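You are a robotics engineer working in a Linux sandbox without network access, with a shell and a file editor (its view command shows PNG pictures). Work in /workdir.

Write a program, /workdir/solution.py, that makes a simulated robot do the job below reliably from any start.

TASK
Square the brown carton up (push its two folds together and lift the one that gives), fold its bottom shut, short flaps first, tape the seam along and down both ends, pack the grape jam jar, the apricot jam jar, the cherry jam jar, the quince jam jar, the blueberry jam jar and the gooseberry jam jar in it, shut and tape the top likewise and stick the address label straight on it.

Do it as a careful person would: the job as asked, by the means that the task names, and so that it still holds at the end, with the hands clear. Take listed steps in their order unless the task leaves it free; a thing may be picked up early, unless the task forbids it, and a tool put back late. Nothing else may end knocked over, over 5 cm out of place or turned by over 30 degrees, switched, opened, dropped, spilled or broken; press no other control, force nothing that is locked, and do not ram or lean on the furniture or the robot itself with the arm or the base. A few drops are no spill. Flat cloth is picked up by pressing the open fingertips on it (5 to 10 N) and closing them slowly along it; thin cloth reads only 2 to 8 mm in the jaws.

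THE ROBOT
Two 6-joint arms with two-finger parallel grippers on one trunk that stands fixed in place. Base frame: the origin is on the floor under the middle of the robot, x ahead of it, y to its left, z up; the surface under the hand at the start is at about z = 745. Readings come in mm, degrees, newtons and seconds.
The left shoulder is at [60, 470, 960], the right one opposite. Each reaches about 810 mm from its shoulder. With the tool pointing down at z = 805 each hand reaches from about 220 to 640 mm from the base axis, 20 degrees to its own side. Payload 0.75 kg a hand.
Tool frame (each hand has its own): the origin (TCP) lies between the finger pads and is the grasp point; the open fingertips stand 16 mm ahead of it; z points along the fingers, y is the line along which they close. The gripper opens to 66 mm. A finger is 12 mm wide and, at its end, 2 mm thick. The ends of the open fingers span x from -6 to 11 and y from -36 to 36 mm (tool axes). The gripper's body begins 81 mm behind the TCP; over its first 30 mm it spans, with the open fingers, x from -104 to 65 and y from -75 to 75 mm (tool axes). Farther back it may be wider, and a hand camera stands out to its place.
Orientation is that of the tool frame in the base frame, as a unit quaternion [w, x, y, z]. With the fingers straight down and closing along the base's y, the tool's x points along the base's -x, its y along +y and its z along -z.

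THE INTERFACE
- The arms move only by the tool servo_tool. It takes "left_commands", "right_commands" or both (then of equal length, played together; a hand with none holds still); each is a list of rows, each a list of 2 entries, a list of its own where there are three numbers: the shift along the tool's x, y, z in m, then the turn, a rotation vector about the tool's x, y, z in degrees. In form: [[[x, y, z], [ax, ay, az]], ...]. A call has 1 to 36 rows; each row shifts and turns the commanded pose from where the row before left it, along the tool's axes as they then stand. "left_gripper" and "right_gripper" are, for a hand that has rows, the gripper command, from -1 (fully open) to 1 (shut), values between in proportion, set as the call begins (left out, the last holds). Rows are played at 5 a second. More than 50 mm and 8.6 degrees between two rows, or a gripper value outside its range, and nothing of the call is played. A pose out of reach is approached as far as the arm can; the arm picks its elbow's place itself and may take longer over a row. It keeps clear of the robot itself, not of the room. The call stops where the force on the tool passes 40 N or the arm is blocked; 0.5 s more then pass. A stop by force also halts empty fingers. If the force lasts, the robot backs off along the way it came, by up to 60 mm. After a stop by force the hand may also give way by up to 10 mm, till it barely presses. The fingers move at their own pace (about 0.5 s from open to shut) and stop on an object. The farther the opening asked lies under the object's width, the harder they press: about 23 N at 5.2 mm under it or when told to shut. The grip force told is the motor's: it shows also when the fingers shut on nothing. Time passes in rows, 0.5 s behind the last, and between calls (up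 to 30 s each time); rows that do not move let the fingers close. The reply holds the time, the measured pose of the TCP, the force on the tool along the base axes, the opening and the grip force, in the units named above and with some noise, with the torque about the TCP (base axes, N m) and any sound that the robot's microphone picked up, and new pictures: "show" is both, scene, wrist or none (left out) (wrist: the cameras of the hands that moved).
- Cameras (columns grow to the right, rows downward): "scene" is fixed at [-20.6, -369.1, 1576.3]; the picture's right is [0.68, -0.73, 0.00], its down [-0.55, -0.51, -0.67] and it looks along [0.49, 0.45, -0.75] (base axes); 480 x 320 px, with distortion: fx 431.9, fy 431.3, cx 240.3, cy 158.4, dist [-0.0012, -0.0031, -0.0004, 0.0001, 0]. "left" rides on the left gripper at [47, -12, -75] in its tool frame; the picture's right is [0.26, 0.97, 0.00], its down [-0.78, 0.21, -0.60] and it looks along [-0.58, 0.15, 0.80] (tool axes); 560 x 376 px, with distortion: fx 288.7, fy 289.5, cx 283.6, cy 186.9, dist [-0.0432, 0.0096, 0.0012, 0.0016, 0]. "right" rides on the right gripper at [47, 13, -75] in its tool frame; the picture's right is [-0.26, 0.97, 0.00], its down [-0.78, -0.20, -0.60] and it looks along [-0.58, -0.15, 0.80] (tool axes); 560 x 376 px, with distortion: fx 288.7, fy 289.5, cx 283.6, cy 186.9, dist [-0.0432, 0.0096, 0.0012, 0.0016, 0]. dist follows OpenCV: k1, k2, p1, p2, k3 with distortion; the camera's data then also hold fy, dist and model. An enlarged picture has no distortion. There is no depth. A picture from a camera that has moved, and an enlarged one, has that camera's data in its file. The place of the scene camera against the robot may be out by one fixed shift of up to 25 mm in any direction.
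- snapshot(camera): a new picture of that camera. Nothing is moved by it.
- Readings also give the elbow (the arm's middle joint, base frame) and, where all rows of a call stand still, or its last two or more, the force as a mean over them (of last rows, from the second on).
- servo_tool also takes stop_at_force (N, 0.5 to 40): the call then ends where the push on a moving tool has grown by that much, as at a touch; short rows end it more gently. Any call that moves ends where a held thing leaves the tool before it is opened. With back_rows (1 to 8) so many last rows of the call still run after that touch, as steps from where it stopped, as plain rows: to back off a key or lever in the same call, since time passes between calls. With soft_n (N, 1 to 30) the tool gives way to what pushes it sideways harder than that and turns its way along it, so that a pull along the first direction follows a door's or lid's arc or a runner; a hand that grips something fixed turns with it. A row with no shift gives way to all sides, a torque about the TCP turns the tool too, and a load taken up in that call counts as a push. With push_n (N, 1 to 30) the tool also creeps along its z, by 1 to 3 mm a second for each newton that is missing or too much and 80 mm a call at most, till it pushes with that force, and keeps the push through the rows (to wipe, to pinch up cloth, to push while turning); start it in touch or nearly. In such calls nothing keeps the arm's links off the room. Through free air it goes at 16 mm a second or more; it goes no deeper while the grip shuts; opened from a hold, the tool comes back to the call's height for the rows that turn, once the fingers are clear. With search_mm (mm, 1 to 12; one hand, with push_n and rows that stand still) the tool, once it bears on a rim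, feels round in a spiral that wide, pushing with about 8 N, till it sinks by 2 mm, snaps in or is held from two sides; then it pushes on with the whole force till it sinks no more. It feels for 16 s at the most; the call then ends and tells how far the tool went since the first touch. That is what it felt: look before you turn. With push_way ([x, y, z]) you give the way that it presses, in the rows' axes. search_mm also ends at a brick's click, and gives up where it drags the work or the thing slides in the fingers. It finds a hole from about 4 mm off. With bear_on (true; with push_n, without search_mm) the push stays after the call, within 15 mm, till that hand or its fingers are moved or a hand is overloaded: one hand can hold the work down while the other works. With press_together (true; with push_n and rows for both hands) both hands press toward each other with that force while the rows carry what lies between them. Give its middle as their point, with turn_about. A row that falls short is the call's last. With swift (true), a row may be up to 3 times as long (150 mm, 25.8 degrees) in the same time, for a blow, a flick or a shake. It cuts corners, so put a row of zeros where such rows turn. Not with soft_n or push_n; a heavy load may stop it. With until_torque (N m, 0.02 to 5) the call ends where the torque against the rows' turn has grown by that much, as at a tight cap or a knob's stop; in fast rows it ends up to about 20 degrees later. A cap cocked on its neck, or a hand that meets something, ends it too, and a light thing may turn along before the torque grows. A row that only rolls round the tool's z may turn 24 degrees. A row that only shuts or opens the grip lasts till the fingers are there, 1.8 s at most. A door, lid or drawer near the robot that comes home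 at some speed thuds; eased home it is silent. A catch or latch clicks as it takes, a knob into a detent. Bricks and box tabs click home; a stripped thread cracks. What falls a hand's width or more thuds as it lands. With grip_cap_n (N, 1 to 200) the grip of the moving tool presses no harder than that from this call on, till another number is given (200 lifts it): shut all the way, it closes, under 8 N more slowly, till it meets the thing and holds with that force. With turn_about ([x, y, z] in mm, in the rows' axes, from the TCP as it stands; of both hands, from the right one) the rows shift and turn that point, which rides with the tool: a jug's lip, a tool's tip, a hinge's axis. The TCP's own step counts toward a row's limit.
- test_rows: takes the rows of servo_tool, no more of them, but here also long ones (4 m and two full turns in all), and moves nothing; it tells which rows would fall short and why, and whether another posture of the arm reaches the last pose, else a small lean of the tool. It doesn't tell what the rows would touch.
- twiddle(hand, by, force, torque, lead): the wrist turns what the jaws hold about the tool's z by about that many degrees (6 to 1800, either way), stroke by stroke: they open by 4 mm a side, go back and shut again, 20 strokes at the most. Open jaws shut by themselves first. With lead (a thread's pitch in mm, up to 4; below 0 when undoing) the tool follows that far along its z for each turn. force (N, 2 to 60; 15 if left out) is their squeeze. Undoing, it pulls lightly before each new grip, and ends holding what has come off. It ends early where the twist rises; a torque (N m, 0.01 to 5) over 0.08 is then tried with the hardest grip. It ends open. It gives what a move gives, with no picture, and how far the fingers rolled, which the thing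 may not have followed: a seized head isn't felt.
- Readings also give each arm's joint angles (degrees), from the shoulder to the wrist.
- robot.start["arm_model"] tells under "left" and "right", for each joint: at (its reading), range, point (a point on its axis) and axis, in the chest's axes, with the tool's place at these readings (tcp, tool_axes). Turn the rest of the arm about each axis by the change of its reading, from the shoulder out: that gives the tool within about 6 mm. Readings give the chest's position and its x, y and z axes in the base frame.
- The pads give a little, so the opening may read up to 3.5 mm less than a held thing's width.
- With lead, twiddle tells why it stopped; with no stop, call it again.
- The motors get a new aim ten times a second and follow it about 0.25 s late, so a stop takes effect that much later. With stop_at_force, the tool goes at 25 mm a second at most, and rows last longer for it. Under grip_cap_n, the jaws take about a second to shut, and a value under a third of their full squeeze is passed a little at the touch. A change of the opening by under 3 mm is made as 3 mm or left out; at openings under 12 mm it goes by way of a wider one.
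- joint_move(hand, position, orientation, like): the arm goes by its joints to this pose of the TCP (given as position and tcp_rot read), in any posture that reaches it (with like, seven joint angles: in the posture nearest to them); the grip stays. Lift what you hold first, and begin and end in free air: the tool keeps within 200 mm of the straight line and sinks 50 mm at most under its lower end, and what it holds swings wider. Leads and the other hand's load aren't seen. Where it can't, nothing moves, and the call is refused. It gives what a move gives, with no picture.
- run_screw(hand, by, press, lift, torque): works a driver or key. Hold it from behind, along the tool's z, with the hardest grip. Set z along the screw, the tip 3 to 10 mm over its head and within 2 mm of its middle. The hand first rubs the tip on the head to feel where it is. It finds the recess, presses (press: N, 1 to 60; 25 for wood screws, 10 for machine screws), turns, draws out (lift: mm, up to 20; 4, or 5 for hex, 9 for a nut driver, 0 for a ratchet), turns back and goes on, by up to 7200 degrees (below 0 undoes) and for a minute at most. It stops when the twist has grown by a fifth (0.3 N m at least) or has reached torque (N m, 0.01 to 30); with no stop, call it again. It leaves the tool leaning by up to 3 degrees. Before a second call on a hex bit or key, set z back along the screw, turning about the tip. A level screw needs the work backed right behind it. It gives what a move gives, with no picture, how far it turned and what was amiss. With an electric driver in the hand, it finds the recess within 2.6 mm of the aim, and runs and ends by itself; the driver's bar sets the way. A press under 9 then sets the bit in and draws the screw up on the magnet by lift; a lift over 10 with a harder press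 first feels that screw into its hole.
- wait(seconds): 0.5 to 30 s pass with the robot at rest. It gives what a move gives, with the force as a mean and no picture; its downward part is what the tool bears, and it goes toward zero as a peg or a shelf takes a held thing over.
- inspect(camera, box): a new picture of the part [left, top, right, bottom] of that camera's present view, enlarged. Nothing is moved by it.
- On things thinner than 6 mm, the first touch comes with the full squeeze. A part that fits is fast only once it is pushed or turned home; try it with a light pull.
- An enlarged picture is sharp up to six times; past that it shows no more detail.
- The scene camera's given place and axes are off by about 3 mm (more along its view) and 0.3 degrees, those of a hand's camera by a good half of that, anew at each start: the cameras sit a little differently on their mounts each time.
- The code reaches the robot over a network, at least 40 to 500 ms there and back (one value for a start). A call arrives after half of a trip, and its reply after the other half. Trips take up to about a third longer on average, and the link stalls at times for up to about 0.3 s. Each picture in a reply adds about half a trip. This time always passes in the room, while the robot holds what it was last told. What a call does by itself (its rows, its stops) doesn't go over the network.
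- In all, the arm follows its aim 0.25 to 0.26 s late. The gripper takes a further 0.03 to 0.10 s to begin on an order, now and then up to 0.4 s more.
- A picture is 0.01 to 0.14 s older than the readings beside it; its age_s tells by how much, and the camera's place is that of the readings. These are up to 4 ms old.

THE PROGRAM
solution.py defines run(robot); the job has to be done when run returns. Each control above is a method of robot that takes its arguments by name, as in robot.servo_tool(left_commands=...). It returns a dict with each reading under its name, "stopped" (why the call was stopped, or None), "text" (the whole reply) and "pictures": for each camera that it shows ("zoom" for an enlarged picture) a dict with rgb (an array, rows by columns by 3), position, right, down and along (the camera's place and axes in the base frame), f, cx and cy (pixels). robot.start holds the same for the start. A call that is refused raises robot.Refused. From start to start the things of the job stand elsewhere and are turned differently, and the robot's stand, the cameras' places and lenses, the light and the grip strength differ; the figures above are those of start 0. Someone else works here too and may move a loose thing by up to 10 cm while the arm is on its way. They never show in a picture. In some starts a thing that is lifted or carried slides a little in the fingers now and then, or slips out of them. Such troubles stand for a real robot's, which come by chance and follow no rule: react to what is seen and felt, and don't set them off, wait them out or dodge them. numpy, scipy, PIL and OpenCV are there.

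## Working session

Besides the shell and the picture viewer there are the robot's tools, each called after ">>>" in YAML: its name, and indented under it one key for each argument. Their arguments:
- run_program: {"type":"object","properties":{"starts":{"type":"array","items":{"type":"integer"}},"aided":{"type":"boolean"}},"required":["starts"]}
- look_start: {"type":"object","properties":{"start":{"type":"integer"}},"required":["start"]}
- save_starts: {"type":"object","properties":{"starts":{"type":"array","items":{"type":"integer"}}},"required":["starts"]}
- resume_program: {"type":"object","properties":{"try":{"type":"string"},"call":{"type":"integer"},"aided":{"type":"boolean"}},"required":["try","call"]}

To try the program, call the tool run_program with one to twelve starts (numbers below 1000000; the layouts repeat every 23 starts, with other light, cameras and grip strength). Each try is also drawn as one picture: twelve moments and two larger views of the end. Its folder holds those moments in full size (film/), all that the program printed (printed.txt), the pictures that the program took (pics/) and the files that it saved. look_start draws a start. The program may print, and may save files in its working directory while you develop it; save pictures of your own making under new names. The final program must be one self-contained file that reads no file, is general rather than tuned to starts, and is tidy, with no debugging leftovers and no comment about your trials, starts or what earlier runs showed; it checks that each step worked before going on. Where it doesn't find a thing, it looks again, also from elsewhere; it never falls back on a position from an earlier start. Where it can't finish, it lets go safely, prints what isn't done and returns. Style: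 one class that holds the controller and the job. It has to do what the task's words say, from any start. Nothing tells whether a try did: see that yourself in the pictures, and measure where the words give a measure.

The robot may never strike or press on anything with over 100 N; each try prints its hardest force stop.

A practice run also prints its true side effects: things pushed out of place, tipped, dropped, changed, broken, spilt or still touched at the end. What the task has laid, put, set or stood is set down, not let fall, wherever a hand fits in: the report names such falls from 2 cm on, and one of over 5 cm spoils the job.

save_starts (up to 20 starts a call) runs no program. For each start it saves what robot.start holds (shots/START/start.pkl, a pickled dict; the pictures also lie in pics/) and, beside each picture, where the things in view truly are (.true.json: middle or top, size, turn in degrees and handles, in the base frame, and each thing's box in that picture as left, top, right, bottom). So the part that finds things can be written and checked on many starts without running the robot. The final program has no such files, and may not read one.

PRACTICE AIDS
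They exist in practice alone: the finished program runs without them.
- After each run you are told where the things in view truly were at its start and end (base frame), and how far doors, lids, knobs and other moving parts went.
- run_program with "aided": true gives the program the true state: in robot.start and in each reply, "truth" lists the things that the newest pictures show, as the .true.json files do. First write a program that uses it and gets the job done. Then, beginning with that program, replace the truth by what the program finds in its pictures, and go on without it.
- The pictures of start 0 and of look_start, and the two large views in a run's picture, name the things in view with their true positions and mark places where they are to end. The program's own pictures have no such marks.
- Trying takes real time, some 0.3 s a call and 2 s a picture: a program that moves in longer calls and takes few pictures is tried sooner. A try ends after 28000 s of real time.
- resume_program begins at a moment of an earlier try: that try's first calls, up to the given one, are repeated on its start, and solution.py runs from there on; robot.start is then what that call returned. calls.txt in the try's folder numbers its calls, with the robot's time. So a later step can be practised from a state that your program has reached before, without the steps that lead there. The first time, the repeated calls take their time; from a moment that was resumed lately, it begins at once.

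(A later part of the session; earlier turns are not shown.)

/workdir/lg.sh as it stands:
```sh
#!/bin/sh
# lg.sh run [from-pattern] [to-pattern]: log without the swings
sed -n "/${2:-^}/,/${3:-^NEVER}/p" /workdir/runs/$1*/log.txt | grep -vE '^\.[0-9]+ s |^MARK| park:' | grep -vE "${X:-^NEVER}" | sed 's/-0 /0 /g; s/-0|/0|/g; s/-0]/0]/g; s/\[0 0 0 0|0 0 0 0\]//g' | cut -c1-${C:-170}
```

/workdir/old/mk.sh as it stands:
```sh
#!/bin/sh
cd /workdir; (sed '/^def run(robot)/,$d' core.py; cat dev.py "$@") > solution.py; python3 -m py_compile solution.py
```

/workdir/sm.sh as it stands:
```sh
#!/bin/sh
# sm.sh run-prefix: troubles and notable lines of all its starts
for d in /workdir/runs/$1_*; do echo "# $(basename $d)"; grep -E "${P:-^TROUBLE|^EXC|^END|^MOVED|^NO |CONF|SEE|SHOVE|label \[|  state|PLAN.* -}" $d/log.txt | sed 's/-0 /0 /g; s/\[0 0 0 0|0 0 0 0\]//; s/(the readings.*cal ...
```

```bash
cd /workdir && N=16 C=165 ./sm.sh 122
```

```text
# 122_start70
  CONF 355 55 y3.6 r90 k37.0 [-4 20 -4 -1|-3 -2 2 -0] 0.78/223 err -2 2 0 0 -2 -4 20 -4 -0
  CONF 421 89 y46.4 r0 k59.5 [0 2 0 -3|2 3 2 -0] 0.88/185 err 0 7 1 0 0 0 2 0 -2
MOVED apricot [517.0, 510.0, 783.0] [521.0, 452.0, 783.0] 114.0 113.0 call 461
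  SEE pack apricot 512 514 812 0.18/24 err -9 62 1
TROUBLE wrapped:2452/pack:2130/confirm_thing:1367/check_place:1353 the apricot isn't where it was call 461
  state 340 13 y-35.7 r0 k87.4 [1 -25 -5 -20|90 89 90 89] z50 p-0
  SEE find apricot 484 480 812 0.27/24 err -38 31 0
  CONF 345 22 y-36.7 r0 k88.4 [3 19 -2 22|90 90 90 87] 0.77/140 err 4 9 -1 0 1 1 0 7 1
  label [  0. -25.] -18 0.14 true [ 213. -126.   24.] yaw 30 tilt 0 [819.0, 821.0]
  label [ -7. -29.] -2 0.93 true [ -5. -30.  49.] yaw -2 tilt 0 [845.0, 845.0]
END t1842 calls 1025 real 2433 cpu 114
# 122_start71
TROUBLE square_up:1605/move_both:1019/play:1002/check:971  1 (left hand): the held thing left the tool call 120
  state 377 41 y84.0 r-3 k16.6 [0 0 -4 -1|1 1 0 -1] z120 p-0
  CONF 338 17 y-35.0 r0 k87.4 [3 19 -3 21|91 88 90 87] 0.82/137 err 6 5 0 0 0 2 0 6 -0
  label [  0. -25.] -18 0.14 true [ 208. -171.   25.] yaw 46 tilt 0 [819.0, 821.0]
TROUBLE stick_label:2193/go:1170/swing:1072/check:971 stopped (right hand): the held thing left the tool call 894
  state 333 12 y-35.4 r0 k88.5 [90 90 90 90|90 89 90 87] z50 p-0
  label [  0. -25.] -18 0.14 true [ 164. -270.  261.] yaw 28 tilt 94 [995.0, 1118.0]
  SEE find label 427 -319 9 0.39/26 err 43 -20 94
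  SEE find label 430 -226 10 0.37/64 err -15 161 84
  SEE find label 430 -224 10 0.41/64 err 77 17 -171
  SEE stick_label label 430 -224 10 0.50/20 err 10 63 -143
TROUBLE stick_label:2189/move:1006/play:1002/check:971  6 (right hand): the held thing left the tool call 921
  state 333 12 y-35.4 r0 k88.5 [90 90 90 90|90 89 90 87] z50 p-0
  label [  0. -25.] -18 0.14 true [ 253. -182.   25.] yaw -176 tilt 0 [819.0, 821.0]
  SEE find label 439 -282 -30 0.84/27 err 3 1 -179
  SEE find label 439 -282 -31 0.90/59 err 3 1 -180
# 122_start74
TROUBLE open_up:1503/move:1006/play:1002/check:971  3 (right hand): the force on the tool passed its limit at 50 N call 84
  state 370 -19 y5.3 r90 k2.1  z6 p-0
TROUBLE open_up:1503/move:1006/play:1002/check:971  3 (right hand): the force on the tool passed its limit at 49 N call 102
  state 370 -19 y5.3 r90 k2.1  z6 p-0
TROUBLE open_up:1503/move:1006/play:1002/check:971  3 (right hand): the force on the tool passed its limit at 57 N call 120
  state 370 -19 y5.3 r90 k2.1  z6 p-0
TROUBLE open_up:1503/move:1006/play:1002/check:971  3 (right hand): the force on the tool passed its limit at 49 N call 138
  state 370 -19 y5.3 r90 k2.1  z6 p-0
TROUBLE open_up:1503/move:1006/play:1002/check:971  3 (right hand): the force on the tool passed its limit at 58 N call 156
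  state 370 -19 y5.3 r90 k2.1  z6 p-0
TROUBLE open_up:1503/move:1006/play:1002/check:971  3 (right hand): the force on the tool passed its limit at 49 N call 174
  state 370 -19 y5.3 r90 k2.1  z6 p-0
TROUBLE open_up:1503/move:1006/play:1002/check:971  3 (right hand): the force on the tool passed its limit at 56 N call 192
  state 370 -19 y5.3 r90 k2.1  z6 p-0
END t505 calls 200 real 908 cpu 309
# 122_start77
  CONF 388 50 y-1.0 r90 k2.0  0.44/45 err -3 -4 1 0 0 0 0 0 0
SHOVE [ 7.9  2.3  0.  -3.6] (1, 0) 4
  SEE pack grape 373 -43 809 0.19/2 err -3 2 -0
MOVED apricot [524.0, 345.0, 783.0] [460.0, 347.0, 783.0] -8.0 -10.0 call 558
  SEE pack apricot 527 345 812 0.09/24 err 67 -2 0
TROUBLE wrapped:2452/pack:2130/confirm_thing:1367/check_place:1353 the apricot isn't where it was call 558
  state 341 17 y-34.0 r0 k87.3 [1 -25 -8 -19|91 89 90 89] z50 p-0
TROUBLE take_gun:1871/move:1006/play:1002/check:971  8 (right hand): the held thing left the tool call 1005
MOVED red tape gun [391.0, -434.0, 774.0] [384.0, -428.0, 774.0] -14.0 -30.0 call 1006
  state 344 15 y-34.3 r0 k88.5 [90 90 90 90|91 90 90 87] z50 p-0
  label [  0. -25.] -18 0.14 true [ 189. -138.   25.] yaw 44 tilt 0 [819.0, 821.0]
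TROUBLE stick_label:2193/go:1170/swing:1072/check:971 stopped (right hand): the held thing left the tool call 1113
  state 344 15 y-34.4 r0 k88.5 [90 90 90 90|90 90 90 87] z50 p-0
  label [-58. -20.] -32 0.48 true [-85. -26.  50.] yaw -121 tilt 1 [843.0, 846.0]
END t2028 calls 1127 real 2750 cpu 124
# 122_start80
  SEE find tape gun 314 -457 8 0.87/50 err 8 3 1
  SEE take_gun tape gun 313 -458 8 0.77/49 err 7 2 1
TROUBLE pack:2139/move:1006/play:1002/check:971  4 (left hand): the held thing left the tool call 539
  state 337 11 y-35.8 r0 k87.3 [1 -25 -8 -19|90 88 90 88] z50 p-0
  SEE find tape gun 311 -459 10 0.87/49 err 7 3 1
  SEE take_gun tape gun 311 -461 10 0.77/55 err 7 1 1
NO RIP
  label [  0. -25.] -18 0.14 true [233. -97.  25.] yaw 19 tilt 0 [819.0, 821.0]
  label [ -9. -28.] -1 0.95 true [-10. -31.  50.] yaw -2 tilt 0 [845.0, 846.0]
END t2080 calls 1011 real 2707 cpu 111
# 122_start82
  CONF 378 -63 y-2.5 r90 k3.3  0.76/92 err 11 -5 2 0 1 0 0 0 0
  CONF 380 -67 y-3.5 r90 k3.3  0.84/41 err 10 -3 1 0 1 0 0 0 0
  CONF 361 -64 y-5.1 r90 k37.5 [1 0 -2 1|-2 0 0 -0] 0.81/184 err 9 -1 -1 0 -1 0 1 -3 0
  CONF 379 -5 y74.2 r0 k50.1 [-1 -1 -4 1|0 2 -1 0] 0.86/188 err 9 0 0 0 -1 -1 1 -2 -0
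  CONF 377 -5 y61.4 r0 k76.2 [-1 -1 -4 1|1 2 0 -1] 0.90/165 err 8 1 0 0 -1 -1 0 -2 -0
  CONF 384 -8 y49.6 r0 k99.1 [0 -2 -3 1|3 1 0 0] 0.84/314 err 9 -2 1 0 0 0 -1 -2 0
  CONF 326 15 y-35.5 r0 k90.5 [2 0 -2 -1|2 3 0 -2] 0.86/304 err 9 -1 0 0 1 2 2 0 -2
  CONF 326 10 y-33.1 r0 k88.2 [1 20 -3 -1|2 2 0 -2] 0.85/288 err 8 -1 0 0 0 2 -2 -1 -2
  CONF 328 12 y-32.4 r0 k88.4 [-2 21 -4 20|1 2 1 -2] 0.84/173 err 8 -1 0 0 1 0 -1 -2 -2
  CONF 322 21 y-33.4 r0 k87.7 [-1 56 -3 54|1 3 1 -1] 0.85/121 err 9 1 0 0 0 0 -1 -1 -1
  SEE find tape gun 312 -552 -6 0.88/50 err 10 -1 0
  SEE take_gun tape gun 311 -553 -6 0.69/57 err 9 -2 0
  CONF 325 17 y-35.1 r0 k92.2 [90 90 90 90|1 3 1 -1] 0.80/171 err 9 -1 0 0 0 0 0 0 0
  CONF 383 31 y-61.9 r90 k87.0 [0 -1 2 -3|90 89 89 90] 0.78/198 err 10 0 -1 0 0 -1 -2 1 -2
  CONF 336 16 y-36.2 r0 k87.0 [4 0 -9 -2|91 89 90 90] 0.88/170 err 8 1 0 0 0 3 -1 -1 -1
  SEE find grape 443 311 811 0.75/24 err 11 1 -0
# 122_start84
  CONF 347 18 y-36.2 r0 k89.4 [3 18 0 22|90 88 90 87] 0.77/140 err 2 9 -1 0 2 2 0 8 0
TROUBLE shut_flaps:1777/crease_short_flaps:1720/confirm:1361/check_place:1353 the carton isn't where it was call 650
  state 345 9 y-35.5 r0 k87.4 [1 18 -9 22|90 88 90 87] z50 p-0
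  CONF 347 19 y-36.2 r0 k89.4 [3 18 0 22|90 87 91 88] 0.75/147 err 2 10 -1 0 2 2 0 9 1
  label [  0. -25.] -18 0.13 true [ 289. -264.   25.] yaw 51 tilt 0 [819.0, 821.0]
  label [ -8. -26.] -1 0.95 true [ -5. -25.  50.] yaw -2 tilt 0 [845.0, 846.0]
END t1492 calls 846 real 1969 cpu 158
# 122_start86
  CONF 472 -24 y11.1 r90 k3.8  0.28/75 err 2 -4 1 0 2 0 0 0 0
  CONF 373 -50 y-4.3 r90 k3.7  0.34/95 err 7 -3 0 0 2 0 0 0 0
  CONF 373 -56 y-2.8 r90 k3.7  0.71/42 err 7 -5 0 0 2 0 0 0 0
  CONF 355 -54 y-3.9 r90 k37.6 [1 1 0 4|-3 -1 1 -1] 0.56/189 err 8 -3 0 0 -1 1 2 -2 3
  CONF 372 42 y69.7 r0 k51.0 [0 -1 -1 2|1 1 1 0] 0.87/201 err 6 -2 -1 0 -1 0 1 0 0
  CONF 371 39 y56.8 r0 k75.0 [1 0 0 3|2 2 1 -0] 0.89/174 err 6 -3 0 0 -1 1 1 1 2
  CONF 378 34 y43.2 r0 k96.6 [1 2 1 1|2 2 2 -0] 0.84/300 err 6 -3 -1 0 -2 1 4 2 -1
  CONF 325 16 y-35.1 r0 k91.4 [1 -1 -1 3|2 1 2 -1] 0.79/298 err 7 -4 0 0 2 1 1 0 2
  CONF 338 8 y-35.6 r0 k90.6 [1 2 -1 2|1 2 1 -0] 0.84/297 err 7 -3 0 0 2 1 3 1 0
  CONF 333 2 y-30.3 r0 k87.5 [-1 24 -1 1|2 1 1 -0] 0.82/279 err 6 -2 0 0 2 0 2 1 -0
  CONF 336 6 y-28.5 r0 k85.3 [-1 22 -1 22|1 3 1 -1] 0.86/136 err 7 -1 0 0 -1 1 1 1 0
  CONF 322 14 y-29.9 r0 k86.0 [-3 53 0 54|1 5 2 -1] 0.77/151 err 6 -2 1 0 -1 -2 -1 1 -0
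  CONF 327 9 y-33.0 r0 k93.0 [90 90 90 90|1 5 2 -1] 0.64/176 err 7 -4 0 0 0 0 0 0 0
  CONF 380 28 y-61.3 r90 k86.5 [-3 3 5 -0|90 89 89 90] 0.71/233 err 8 -4 -1 0 -1 -4 1 3 1
  CONF 335 14 y-36.5 r0 k88.0 [4 3 -8 -2|90 89 90 90] 0.87/179 err 8 -2 -1 0 1 3 2 0 -0
  SEE find grape 653 279 810 0.86/24 err 10 -6 -2
# 122_start87
  CONF 353 50 y4.4 r90 k38.2 [-1 15 -4 -1|-2 0 1 -0] 0.79/217 err 0 3 0 0 -2 -1 15 -4 -1
TROUBLE shut_flaps:1777/crease_short_flaps:1720/confirm:1361/check_place:1353 the carton isn't where it was call 231
  state 335 -66 y-51.6 r0 k84.7 [-1 22 1 22|1 4 1 -1] z119 p-0
  SEE find tape gun 266 -449 8 0.86/50 err 9 3 1
  SEE take_gun tape gun 265 -450 8 0.68/49 err 8 2 1
MOVED apricot [432.0, 495.0, 783.0] [427.0, 434.0, 783.0] 108.0 108.0 call 498
  SEE pack apricot 426 499 812 0.15/24 err -1 65 1
TROUBLE wrapped:2452/pack:2130/confirm_thing:1367/check_place:1353 the apricot isn't where it was call 498
  state 334 9 y-35.7 r0 k87.4 [1 -25 -8 -18|91 89 90 89] z50 p-0
  SEE find apricot 405 448 812 0.40/24 err -22 14 0
  SEE find tape gun 266 -450 7 0.85/50 err 9 3 1
  SEE take_gun tape gun 266 -450 7 0.68/54 err 9 3 1
TROUBLE tape_end:2012/put_gun:1904/go:1170/swing:1075 the right arm came into another posture call 780
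  state 334 14 y-35.1 r0 k88.3 [90 90 90 90|91 90 90 87] z50 p0
  label [  0. -25.] -18 0.14 true [ 215. -125.   25.] yaw 18 tilt 0 [819.0, 821.0]
  label [-10. -28.] -2 0.94 true [-10. -30.  50.] yaw -2 tilt 0 [845.0, 845.0]
# 122_start89
  CONF 354 -83 y-4.2 r90 k40.7 [0 -1 2 4|-1 2 3 -1] 0.73/222 err 6 2 1 0 0 0 -1 2 2
  SEE find tape gun 345 -488 6 0.87/50 err 8 3 1
  SEE take_gun tape gun 345 -488 6 0.78/59 err 8 3 1
SHOVE [15.2 -5.4  0.  -4.1] (1, 0) 4
  SEE find grape 539 252 812 0.49/24 err 4 1 1
  SEE find apricot 538 344 812 0.46/24 err 2 3 0
  SEE find blueberry 364 253 812 0.44/24 err 5 0 1
TROUBLE pack:2138/move:1006/play:1002/check:971  6 (left hand): the held thing left the tool call 556
  state 332 11 y-36.0 r0 k88.0 [1 -23 -8 -19|91 90 90 90] z50 p0
  SEE find blueberry 366 254 813 0.42/24 err 4 0 1
  SEE find gooseberry 365 344 812 0.42/24 err 5 1 1
  SEE find tape gun 349 -487 8 0.87/50 err 8 4 1
  SEE take_gun tape gun 349 -488 7 0.78/61 err 8 3 0
  SEE find tape gun 351 -486 7 0.87/50 err 9 3 1
  SEE take_gun tape gun 350 -487 7 0.79/60 err 8 2 1
  SEE find tape gun 352 -484 6 0.87/50 err 9 4 1
# 122_start90
  CONF 376 -58 y2.6 r90 k4.0  0.58/94 err 9 -4 3 0 2 0 0 0 0
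  CONF 377 -62 y2.2 r90 k4.0  0.83/37 err 8 -2 1 0 2 0 0 0 0
  CONF 358 -56 y1.2 r90 k37.5 [-1 -2 -1 -1|-2 0 0 -0] 0.77/218 err 7 1 1 0 -1 -2 -1 -2 -1
  CONF 366 -70 y57.8 r0 k76.1 [0 0 -2 -2|2 3 0 -2] 0.87/176 err 6 2 0 0 0 -1 1 -1 -2
  CONF 369 -72 y48.4 r0 k98.5 [0 -1 -1 -2|2 1 0 0] 0.85/295 err 6 0 1 0 0 0 0 1 -2
  CONF 345 -6 y-35.8 r0 k90.0 [-7 1 3 -7|8 2 -3 0] 0.76/273 err 6 -2 1 -4 1 -6 2 4 -7
  CONF 322 11 y-28.8 r0 k89.0 [1 1 -4 -2|3 3 -1 -1] 0.84/269 err 6 -2 1 0 0 2 2 -2 -2
  CONF 323 11 y-35.3 r0 k89.1 [1 1 -3 -1|2 2 0 -2] 0.87/280 err 6 -1 0 0 0 3 2 0 -1
  CONF 326 10 y-35.0 r0 k89.1 [1 26 -2 -2|1 2 1 -2] 0.85/287 err 6 -1 0 0 1 2 3 0 -2
  SEE find tape gun 324 -481 -9 0.86/50 err 11 0 1
  SEE take_gun tape gun 323 -482 -9 0.79/55 err 10 -1 1
  CONF 339 -2 y-34.6 r0 k87.5 [1 -24 -7 -20|91 89 90 89] 0.85/227 err 6 -1 1 0 0 0 2 1 0
  CONF 343 -2 y-36.0 r0 k88.0 [3 18 -8 -24|91 89 91 87] 0.81/304 err 6 0 0 0 1 2 -2 0 -4
  CONF 345 3 y-35.9 r0 k88.2 [3 20 -2 22|91 89 91 87] 0.83/136 err 9 6 0 0 1 2 0 6 -0
  SEE find tape gun 322 -483 -7 0.87/50 err 11 0 1
  SEE take_gun tape gun 322 -483 -7 0.78/54 err 11 0 1
# 122_start91
MOVED blueberry [449.0, 177.0, 783.0] [443.0, 207.0, 783.0] 162.0 161.0 call 63
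SHOVE [ 18.7 -13.3   0.   -2.6] (1, -20) 35
  CONF 338 25 y-36.1 r0 k88.1 [2 19 0 21|90 90 90 89] 0.76/138 err 5 11 0 0 1 1 0 9 -0
TROUBLE shut_flaps:1777/crease_short_flaps:1720/confirm:1361/check_place:1353 the carton isn't where it was call 652
  state 333 14 y-35.8 r0 k87.4 [2 19 -9 21|90 90 90 90] z50 p-0
  CONF 339 26 y-36.3 r0 k88.2 [2 19 1 21|90 90 90 89] 0.76/141 err 6 12 0 0 1 1 0 10 -0
  label [-54. -34.] -24 0.16 true [ 355. -163.   25.] yaw 49 tilt 0 [819.0, 821.0]
  label [-12. -23.] 0 0.95 true [-10. -24.  50.] yaw -1 tilt 0 [845.0, 845.0]
END t1560 calls 851 real 2119 cpu 159
```

```bash
cd /workdir; for s in 71 77; do echo "## $s"; sed -n '/== 11/,$p' runs/122_start$s/log.txt | sed 's/-0 /0 /g' | cut -c1-150 | head -34; done; echo "## 90"; sed -n '/== 11/,$p' runs/122_start90/log.txt | sed 's/-0 /0 /g' | cut -c1-130 | grep -v " park" | head -36
```

```text
## 71
== 11 sticking the label on
MARK 11 call 878 t1586 cpu115 mb246
  label [  0. -25.] -18 0.14 true [ 208. -171.   25.] yaw 46 tilt 0 [819.0, 821.0]
.882 s look:1258 |r [364 -278 972] e[2 -0.8 5.3] F[0 -1 2] w66
.see find label 410 -248 11 0.85/32 err 4 0 0
LABEL (60, -1) 11
.884 s stick_label:2183 |r [309 -277 913] e[1.2 1.1 0 ] F[5 3 -4] w66
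.885 s stick_label:2183 |r [310 -278 846] e[2.9 0.4 3 ] F[3 0 4] w66
.886 p stick_label:2184 |r [333 -273 832] e[0.5 0.3 0.3] F[0 1 -3] w26
.see stick_label label 409 -247 11 0.79/20 err 3 1 0
.888 p stick_label:2187 |r [359 -268 829] e[-0.7 0.5 0.2] F[-4 0 0] w26
.889 p stick_label:2188 |r [363 -266 843] e[3.8 2.9 15.8] F[-8 -5 17] w0
.890 p stick_label:2189 |r [372 -265 924] e[0.2 0.9 0.4] F[3 1 0] w0
.conf 335 12 y-35.9 r0 k88.8 [90 90 90 90|91 89 90 87] 0.86/190
.893 s stick_label:2192 |l [368 -31 978] e[0.1 2.3 6.4] F[-12 13 -2] w66
.894 s stick_label:2193 |r [223 -82 1276] e[137.9 32.2 -133.5] F[2 0 2] w0 STOP stopped (right hand): the held thing left the tool; the commanded pose
TROUBLE stick_label:2193/go:1170/swing:1072/check:971 stopped (right hand): the held thing left the tool; the commanded pose is now the measured one c
  state 333 12 y-35.4 r0 k88.5 [90 90 90 90|90 89 90 87] z50 p-0
.896 p let_go:2250 |l [368 -32 984] e[0.5 -1.2 6.5] F[3 -6 -3] w66
.897 p draw_off:2240 |l [378 -18 1023] e[0.1 -1.7 14.9] F[6 -6 1] w66
.898 p let_go:2250 |r [226 -82 1273] e[3 0.4 -3.3] F[3 0 -2] w25
.899 p draw_off:2240 |r [236 -135 1297] e[0.9 0.5 -1.8] F[-2 0 -3] w25
.900 s park:1185 |l [289 293 1133] e[1.3 -2.8 0.9] F[5 -4 4] w66
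.901 s park:1185 |r [287 -295 1135] e[-0.5 0.7 3.1] F[-1 2 2] w25
.902 p park:1187 |r [286 -295 1135] e[-1.4 0.9 3.1] F[0 1 0] w66
  BOX 336 11 y-35.5 r0 k89.6 [90 90 90 90|91 89 90 87] 0.88/374 err 3 -1 0 0 1 0 0 0 0
  label [  0. -25.] -18 0.14 true [ 164. -270.  261.] yaw 28 tilt 94 [995.0, 1118.0]
.909 s look:1258 |r [364 -277 973] e[2.3 0.3 6.5] F[1 0 3] w66
  SEE find label 427 -319 9 0.39/26 err 43 -20 94
.911 s look:1258 |r [416 -373 968] e[-2.9 1.3 1.6] F[-9 -2 -2] w66
  SEE find label 430 -226 10 0.37/64 err -15 161 84
.913 s look:1258 |r [376 -212 969] e[-0.7 -3.4 2.3] F[-6 -5 -1] w66
  SEE find label 430 -224 10 0.41/64 err 77 17 -171
LABEL (60, -1) 11
## 77
== 11 sticking the label on
MARK 11 call 1096 t1986 cpu122 mb248
  label [  0. -25.] -18 0.14 true [ 189. -138.   25.] yaw 44 tilt 0 [819.0, 821.0]
.1100 s look:1258 |r [374 -242 969] e[-1.8 -2.9 2.6] F[-8 -6 -1] w66
.see find label 424 -211 10 0.85/32 err 3 -3 1
LABEL (60, -1) 11
.1102 s stick_label:2183 |r [323 -238 913] e[1.6 1.3 -0.6] F[7 2 -6] w66
.1103 s stick_label:2183 |r [322 -236 847] e[1.1 2.5 3.5] F[2 3 3] w66
.1104 p stick_label:2184 |r [344 -234 831] e[-1.3 0.4 -0.3] F[-2 0 2] w26
.see stick_label label 424 -211 9 0.76/20 err 3 -3 0
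.1106 p settle:1036 |r [346 -235 831] e[-0.2 0.2 -0.1] F[0 0 -2] w26
.1107 p stick_label:2187 |r [371 -230 828] e[-2.3 0.5 -0.6] F[-4 0 1] w26
.1108 p stick_label:2188 |r [375 -227 843] e[2.1 3.5 15.6] F[-10 -5 19] w1
.1109 p stick_label:2189 |r [384 -228 923] e[-1.8 0.5 -0.8] F[-2 1 -1] w0
.conf 345 14 y-35.3 r0 k89.4 [90 90 90 90|91 90 90 87] 0.86/197
.1112 s stick_label:2192 |l [378 -28 978] e[0.3 2.1 6.4] F[-15 16 -4] w66
.1113 s stick_label:2193 |r [264 -69 1243] e[168.2 30.5 -174.9] F[6 1 -1] w0 STOP stopped (right hand): the held thing left the tool; the commanded po
TROUBLE stick_label:2193/go:1170/swing:1072/check:971 stopped (right hand): the held thing left the tool; the commanded pose is now the measured one c
  state 344 15 y-34.4 r0 k88.5 [90 90 90 90|90 90 90 87] z50 p-0
.1115 p let_go:2250 |l [372 -34 985] e[-0.1 -1.9 6 ] F[-1 2 -6] w66 HEARD thud
.1116 p draw_off:2240 |l [381 -19 1019] e[-1.6 -1.3 9.4] F[-4 5 -6] w66
.1117 p let_go:2250 |r [287 -72 1220] e[23.8 -3.1 -23.4] F[3 2 -1] w25
.1118 p draw_off:2240 |r [284 -126 1252] e[15.3 -2.7 -15.8] F[2 4 3] w25
.1119 s park:1185 |l [289 293 1133] e[1.5 -2.7 1.6] F[6 -5 5] w66
.1120 s park:1185 |r [285 -296 1131] e[-2.4 0 -1.1] F[-7 -2 -5] w25
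.1121 p park:1187 |r [285 -296 1131] e[-2.7 0 -0.6] F[-4 -1 -4] w66
  BOX 345 12 y-34.5 r0 k90.1 [90 90 90 90|91 90 90 87] 0.75/405 err 1 -2 0 0 2 0 0 0 0
  label [-58. -20.] -32 0.48 true [-85. -26.  50.] yaw -121 tilt 1 [843.0, 846.0]
END t2028 calls 1127 real 2750 cpu 124
## 90
== 11 sticking the label on
MARK 11 call 994 t2095 cpu149 mb254
  label [-58. -28.] -30 0.16 true [ 257. -141.   25.] yaw 30 tilt 0 [819.0, 821.0]
.998 s look:1258 |r [419 -279 970] e[-3.1 0.4 3.5] F[-8 -3 -2] w66
  SEE find label 476 -265 -6 0.85/32 err 8 2 0
LABEL (60, -1) 11
.1000 s stick_label:2183 |r [371 -264 912] e[1.2 1.6 -1.1] F[6 3 -5] w66
.1001 s stick_label:2183 |r [371 -263 847] e[2 1.9 4.2] F[2 1 5] w66
.1002 p stick_label:2184 |r [394 -267 832] e[-0.4 0.7 1 ] F[-3 0 1] w26
  SEE stick_label label 476 -265 -6 0.61/19 err 8 2 0
.1004 p settle:1036 |r [396 -267 833] e[2.1 0.1 2.2] F[0 0 2] w26
.1005 p settle:1036 |r [395 -268 831] e[0.5 -0.2 -0.3] F[0 0 1] w26
.1006 p stick_label:2187 |r [422 -270 829] e[0.4 0.4 0.8] F[0 0 -1] w26
.1007 p stick_label:2188 |r [426 -268 844] e[4.7 2.4 16.7] F[-9 -6 16] w0
.1008 p stick_label:2189 |r [433 -270 926] e[-0.5 1.2 2.3] F[0 0 2] w0
.conf 342 -1 y-36.2 r0 k88.9 [90 90 90 90|91 89 91 87] 0.85/198
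.1011 s stick_label:2192 |l [372 -42 978] e[-0.6 2.4 6.4] F[-8 11 -3] w66
.1012 s stick_label:2193 |r [131 -94 1406] e[3.3 2.7 -5.8] F[1 0 -4] w0
.1013 s stick_label:2193 |r [189 -26 1342] e[-0.3 -3.9 7.8] F[1 0 3] w0
.1014 s stick_label:2193 |r [228 16 1229] e[0.7 -2.3 9.9] F[0 1 0] w0
.1015 s stick_label:2193 |r [238 -45 1009] e[1.7 1.3 7.3] F[2 0 4] w0
.1016 s stick_label:2193 |r [299 -17 968] e[-1.2 -3.1 3.7] F[-2 -8 1] w0
.1017 p stick_label:2194 |r [299 -14 935] e[-1 0.3 0.7] F[0 3 -1] w0
.1018 p stick_label:2196 |r [282 -1 880] e[0.9 -0.3 1.6] F[0 -2 0] w0
.1019 p stick_label:2197 |l [369 -40 876] e[0.3 1.9 2.5] F[-5 7 -1] w0
.1020 p stick_label:2198 |l [369 -39 861] e[0.5 2.6 0.6] F[-6 8 3] w0
.1021 p stick_label:2199 |l [348 -18 861] e[8.2 3.4 0.5] F[7 -4 4] w0
.1022 p stick_label:2200 |r [281 1 882] e[0 1.4 3.5] F[0 -2 0] w14
.1023 p stick_label:2201 |r [246 25 889] e[0.5 -0.6 -0.3] F[-1 0 0] w14
.1024 p stick_label:2202 |r [246 -55 948] e[0.1 -0.4 -1.1] F[1 -1 -2] w14
.1025 p stick_label:2203 |l [301 17 862] e[9.4 2.6 0.6] F[3 1 3] w0
.1026 p stick_label:2204 |l [291 15 961] e[-0.2 0.6 -0.1] F[-1 1 -2] w0
  BOX 341 -1 y-35.8 r0 k89.2 [90 90 90 90|91 89 91 87] 0.76/404 err 5 1 0 0 1 0 0 0 0
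  label [ -5. -37.] -9 0.93 true [ -9. -40.  50.] yaw -9 tilt 0 [845.0, 846.0]
END t2175 calls 1036 real 2839 cpu 151
```

```bash
cd /workdir && for d in runs/122_* runs/120_* runs/119_*; do t=$(grep -h "^  tape" $d/log.txt | sed 's/np.float64//g; s/  tape//' | sed -E 's/([0-9]\.[0-9]{2})[0-9]+/\1/g' | tr -d '()' | tr '\n' ';'); [ -n "$t" ] && echo "$(basename $d) $t"; done; X='^\.see|^calib' C=170 ./lg.sh 122_start74 'GOAL' 'TROUBLE' | head -30
```

```text
122_start70  1.0 [1.0, 1.0]; 1.0 [0.6, 1.0]; 1.0 [0.6, 1.0]; 1.0 [0.6, 1.0];
122_start71  1.0 [1.0, 1.0]; 1.0 [0.0, 1.0]; 1.0 [1.0, 1.0];
122_start77  1.0 [1.0, 0.6]; 1.0 [1.0, 1.0]; 1.0 [0.6, 0.6]; 1.0 [0.6, 1.0]; 1.0 [1.0, 1.0];
122_start80  1.0 [1.0, 1.0]; 1.0 [0.0, 0.0]; 1.0 [0.0, 0.6]; 1.0 [0.0, 0.6];
122_start82  1.0 [1.0, 1.0]; 1.0 [1.0, 1.0];
122_start84  1.0 [1.0, 1.0]; 1.0 [1.0, 1.0];
122_start86  1.0 [1.0, 1.0]; 1.0 [1.0, 1.0];
122_start87  1.0 [1.0, 1.0]; 1.0 [1.0, 1.0];
122_start89  1.0 [1.0, 1.0]; 1.0 [0.0, 1.0]; 1.0 [0.0, 1.0]; 1.0 [1.0, 1.0];
122_start90  1.0 [1.0, 1.0]; 1.0 [0.2, 1.0]; 1.0 [0.0, 1.0]; 1.0 [0.0, 1.0];
122_start91  1.0 [1.0, 1.0]; 1.0 [1.0, 1.0];
120_start52  1.0 [1.0, 1.0]; 1.0 [1.0, 1.0];
120_start56  1.0 [1.0, 1.0]; 1.0 [1.0, 1.0];
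120_start57  1.0 [1.0, 0.6]; 1.0 [1.0, 1.0];
120_start58  1.0 [1.0, 1.0]; 1.0 [1.0, 1.0];
120_start60  1.0 [1.0, 1.0]; 1.0 [1.0, 1.0];
120_start62  1.0 [1.0, 1.0]; 1.0 [1.0, 1.0];
119_start19  1.0 [1.0, 1.0]; 1.0 [1.0, 1.0];
119_start4  1.0 [1.0, 1.0]; 1.0 [1.0, 1.0];
119_start7  1.0 [1.0, 1.0]; 1.0 [1.0, 1.0];
GOAL [367.4 -20.2   5. ] -3
WAY 373 13 [([364.0, -50.0, 5.0], (90, 66, 66)), ([364.0, -22.0, 5.0], (90, -70, -104))]
.conf 366 -91 y-3.6 r90 k3.6  0.73/77
.51 p slide:1486 |l [307 52 763] e[1.6 1.4 1.7] F[0 0 0] w66 |r [290 -226 762] e[-0.3 0.7 0.3] F[0 0 0] w66
.52 p slide:1487 |l [303 39 764] e[-1.8 0.2 2.1] F[1 6 2] w66 |r [290 -218 762] e[-1.5 -2.4 0.2] F[-5 -11 4] w66
.53 p slide:1488 |l [288 71 764] e[0.8 -1.2 2.1] F[1 3 0] w66 |r [310 -187 762] e[0.5 -4.2 0.3] F[-3 -11 2] w66
.54 p slide:1489 |l [287 81 762] e[1.2 -0.9 0.7] F[2 -6 -2] w66 |r [309 -192 762] e[-0.7 1.2 0.4] F[0 -1 -1] w66
.55 p slide:1490 |l [287 90 810] e[1.7 1.1 -1.5] F[2 -2 -1] w66 |r [309 -201 809] e[-1.3 -1.4 -2.2] F[3 2 -2] w66
  BOX 368 -49 y5.6 r90 k2.4  0.84/239 err -2 -4 1 0 0 0 0 0 0
GOAL [367.4 -20.2   5. ] -3
WAY 69 2 [([368.0, -21.0, 6.0], (90, -70, -104))]
.conf 370 -49 y4.8 r90 k2.4  0.80/44
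.67 p slide:1486 |l [424 98 762] e[-0.2 2.1 0.1] F[-6 6 0] w66 |r [486 -178 764] e[0.3 -0.5 2.5] F[-3 -2 1] w66
.68 p slide:1487 |l [424 87 762] e[-2.2 2.5 0.1] F[0 6 1] w66 |r [485 -170 762] e[0.9 -4.4 0.4] F[-3 -10 0] w66
.69 p slide:1488 |l [426 113 761] e[-0.3 -0.4 -0.4] F[7 -2 0] w66 |r [486 -146 762] e[4.1 -7.3 0.9] F[1 -8 0] w66
.70 p slide:1489 |l [425 122 761] e[-0.3 -0.7 -0.3] F[1 -2 -1] w66 |r [482 -148 762] e[-0.9 0.7 0.2] F[6 4 -2] w66
.71 p slide:1490 |l [424 130 811] e[-0.6 -0.1 -0.6] F[4 -3 -2] w66 |r [482 -156 810] e[-1.7 -0.7 -1.6] F[0 1 -2] w66
  BOX 369 -23 y6.1 r90 k1.7  0.81/240 err -1 -4 1 0 0 0 0 0 0
GOAL [367.4 -20.2   5. ] -3
.conf 373 -22 y4.6 r90 k1.7  0.83/102
.84 p open_up:1503 |r [315 -183 798] e[7.1 -1.4 31.2] F[-3 -2 8] w22 STOP stopped in row 3 (right hand): the force on the tool passed its limit at 50 N (the readings are 
TROUBLE open_up:1503/move:1006/play:1002/check:971 stopped in row 3 (right hand): the force on the tool passed its limit at 50 N (the readings are from after the stop); t
GOAL [367.4 -20.2   5. ] -3
.conf 373 -22 y4.6 r90 k1.5  0.80/104
.102 p open_up:1503 |r [315 -184 796] e[7 -1.8 30.1] F[-3 -2 8] w2 STOP stopped in row 3 (right hand): the force on the tool passed its limit at 49 N (the readings are fr
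TROUBLE open_up:1503/move:1006/play:1002/check:971 stopped in row 3 (right hand): the force on the tool passed its limit at 49 N (the readings are from after the stop); t
GOAL [367.4 -20.2   5. ] -3
.conf 373 -22 y4.6 r90 k1.7  0.83/102
.120 p open_up:1503 |r [316 -184 797] e[8.6 -2.1 30.2] F[0 -1 6] w8 STOP stopped in row 3 (right hand): the force on the tool passed its limit at 57 N (the readings are f
TROUBLE open_up:1503/move:1006/play:1002/check:971 stopped in row 3 (right hand): the force on the tool passed its limit at 57 N (the readings are from after the stop); t
```

```bash
cd /workdir; ls; wc -l p*.py dev2.py; cat fin.py; cat mk.sh
```

```text
__pycache__
bak
cal.pkl
cal10.py
cal11.py
cal12.py
cal8.py
cal9.py
chk.py
chk2.py
core.py
des.py
dev.py
dev2.py
dry.py
drysum.sh
e1.py
e2.py
e3.py
e4.py
e5.py
e6.py
ed.py
fin.py
final.py
gun.py
lay.py
lg.sh
m1.py
m2.py
m3.py
m4.py
mk.sh
mksurv.py
mktruth.py
mont.py
old
p1_geo.py
p2_img.py
p2b_fit.py
p3_ctl.py
p4_vis.py
p5_job.py
pics
probe.py
runs
savecal.py
seats.pkl
shots
show.sh
sk.py
sm.sh
solution.py
st.py
start0
surv
t1.py
t10.py
t11.py
t12.py
t13.py
t14.py
t15.py
t16.py
t17.py
t18.py
t19.py
t2.py
t20.py
t21.py
t22.py
t23.py
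t24.py
t25.py
t26.py
t3.py
t30.py
t31.py
t32.py
t33.py
t4.py
t40.py
t41.py
t42.py
t5.py
t6.py
t7.py
t8.py
t9.py
truth
v
vt.py
   525 p1_geo.py
    91 p2_img.py
   275 p2b_fit.py
   296 p3_ctl.py
   180 p4_vis.py
   925 p5_job.py
    18 probe.py
   167 dev2.py
  2477 total
"""clean build -> final.py"""
import re,sys
s=''.join(open(f).read() for f in 'p1_geo.py p2_img.py p2b_fit.py p3_ctl.py p4_vis.py p5_job.py'.split())
s=''.join(l for l in s.splitlines(True) if not re.match(r'\s*self\.(note\w*|mark)\(',l))
open('final.py','w').write(s); compile(s,'final.py','exec'); print(len(s.splitlines()),'lines',len(s),'chars')
#!/bin/sh
# mk.sh ["RESUME=(..)"] : dev build
cd /workdir; (cat p1_geo.py p2_img.py p2b_fit.py p3_ctl.py p4_vis.py p5_job.py dev2.py; for a in "$@"; do echo "$a"; done) > solution.py; python3 -m py_compile solution.py
```

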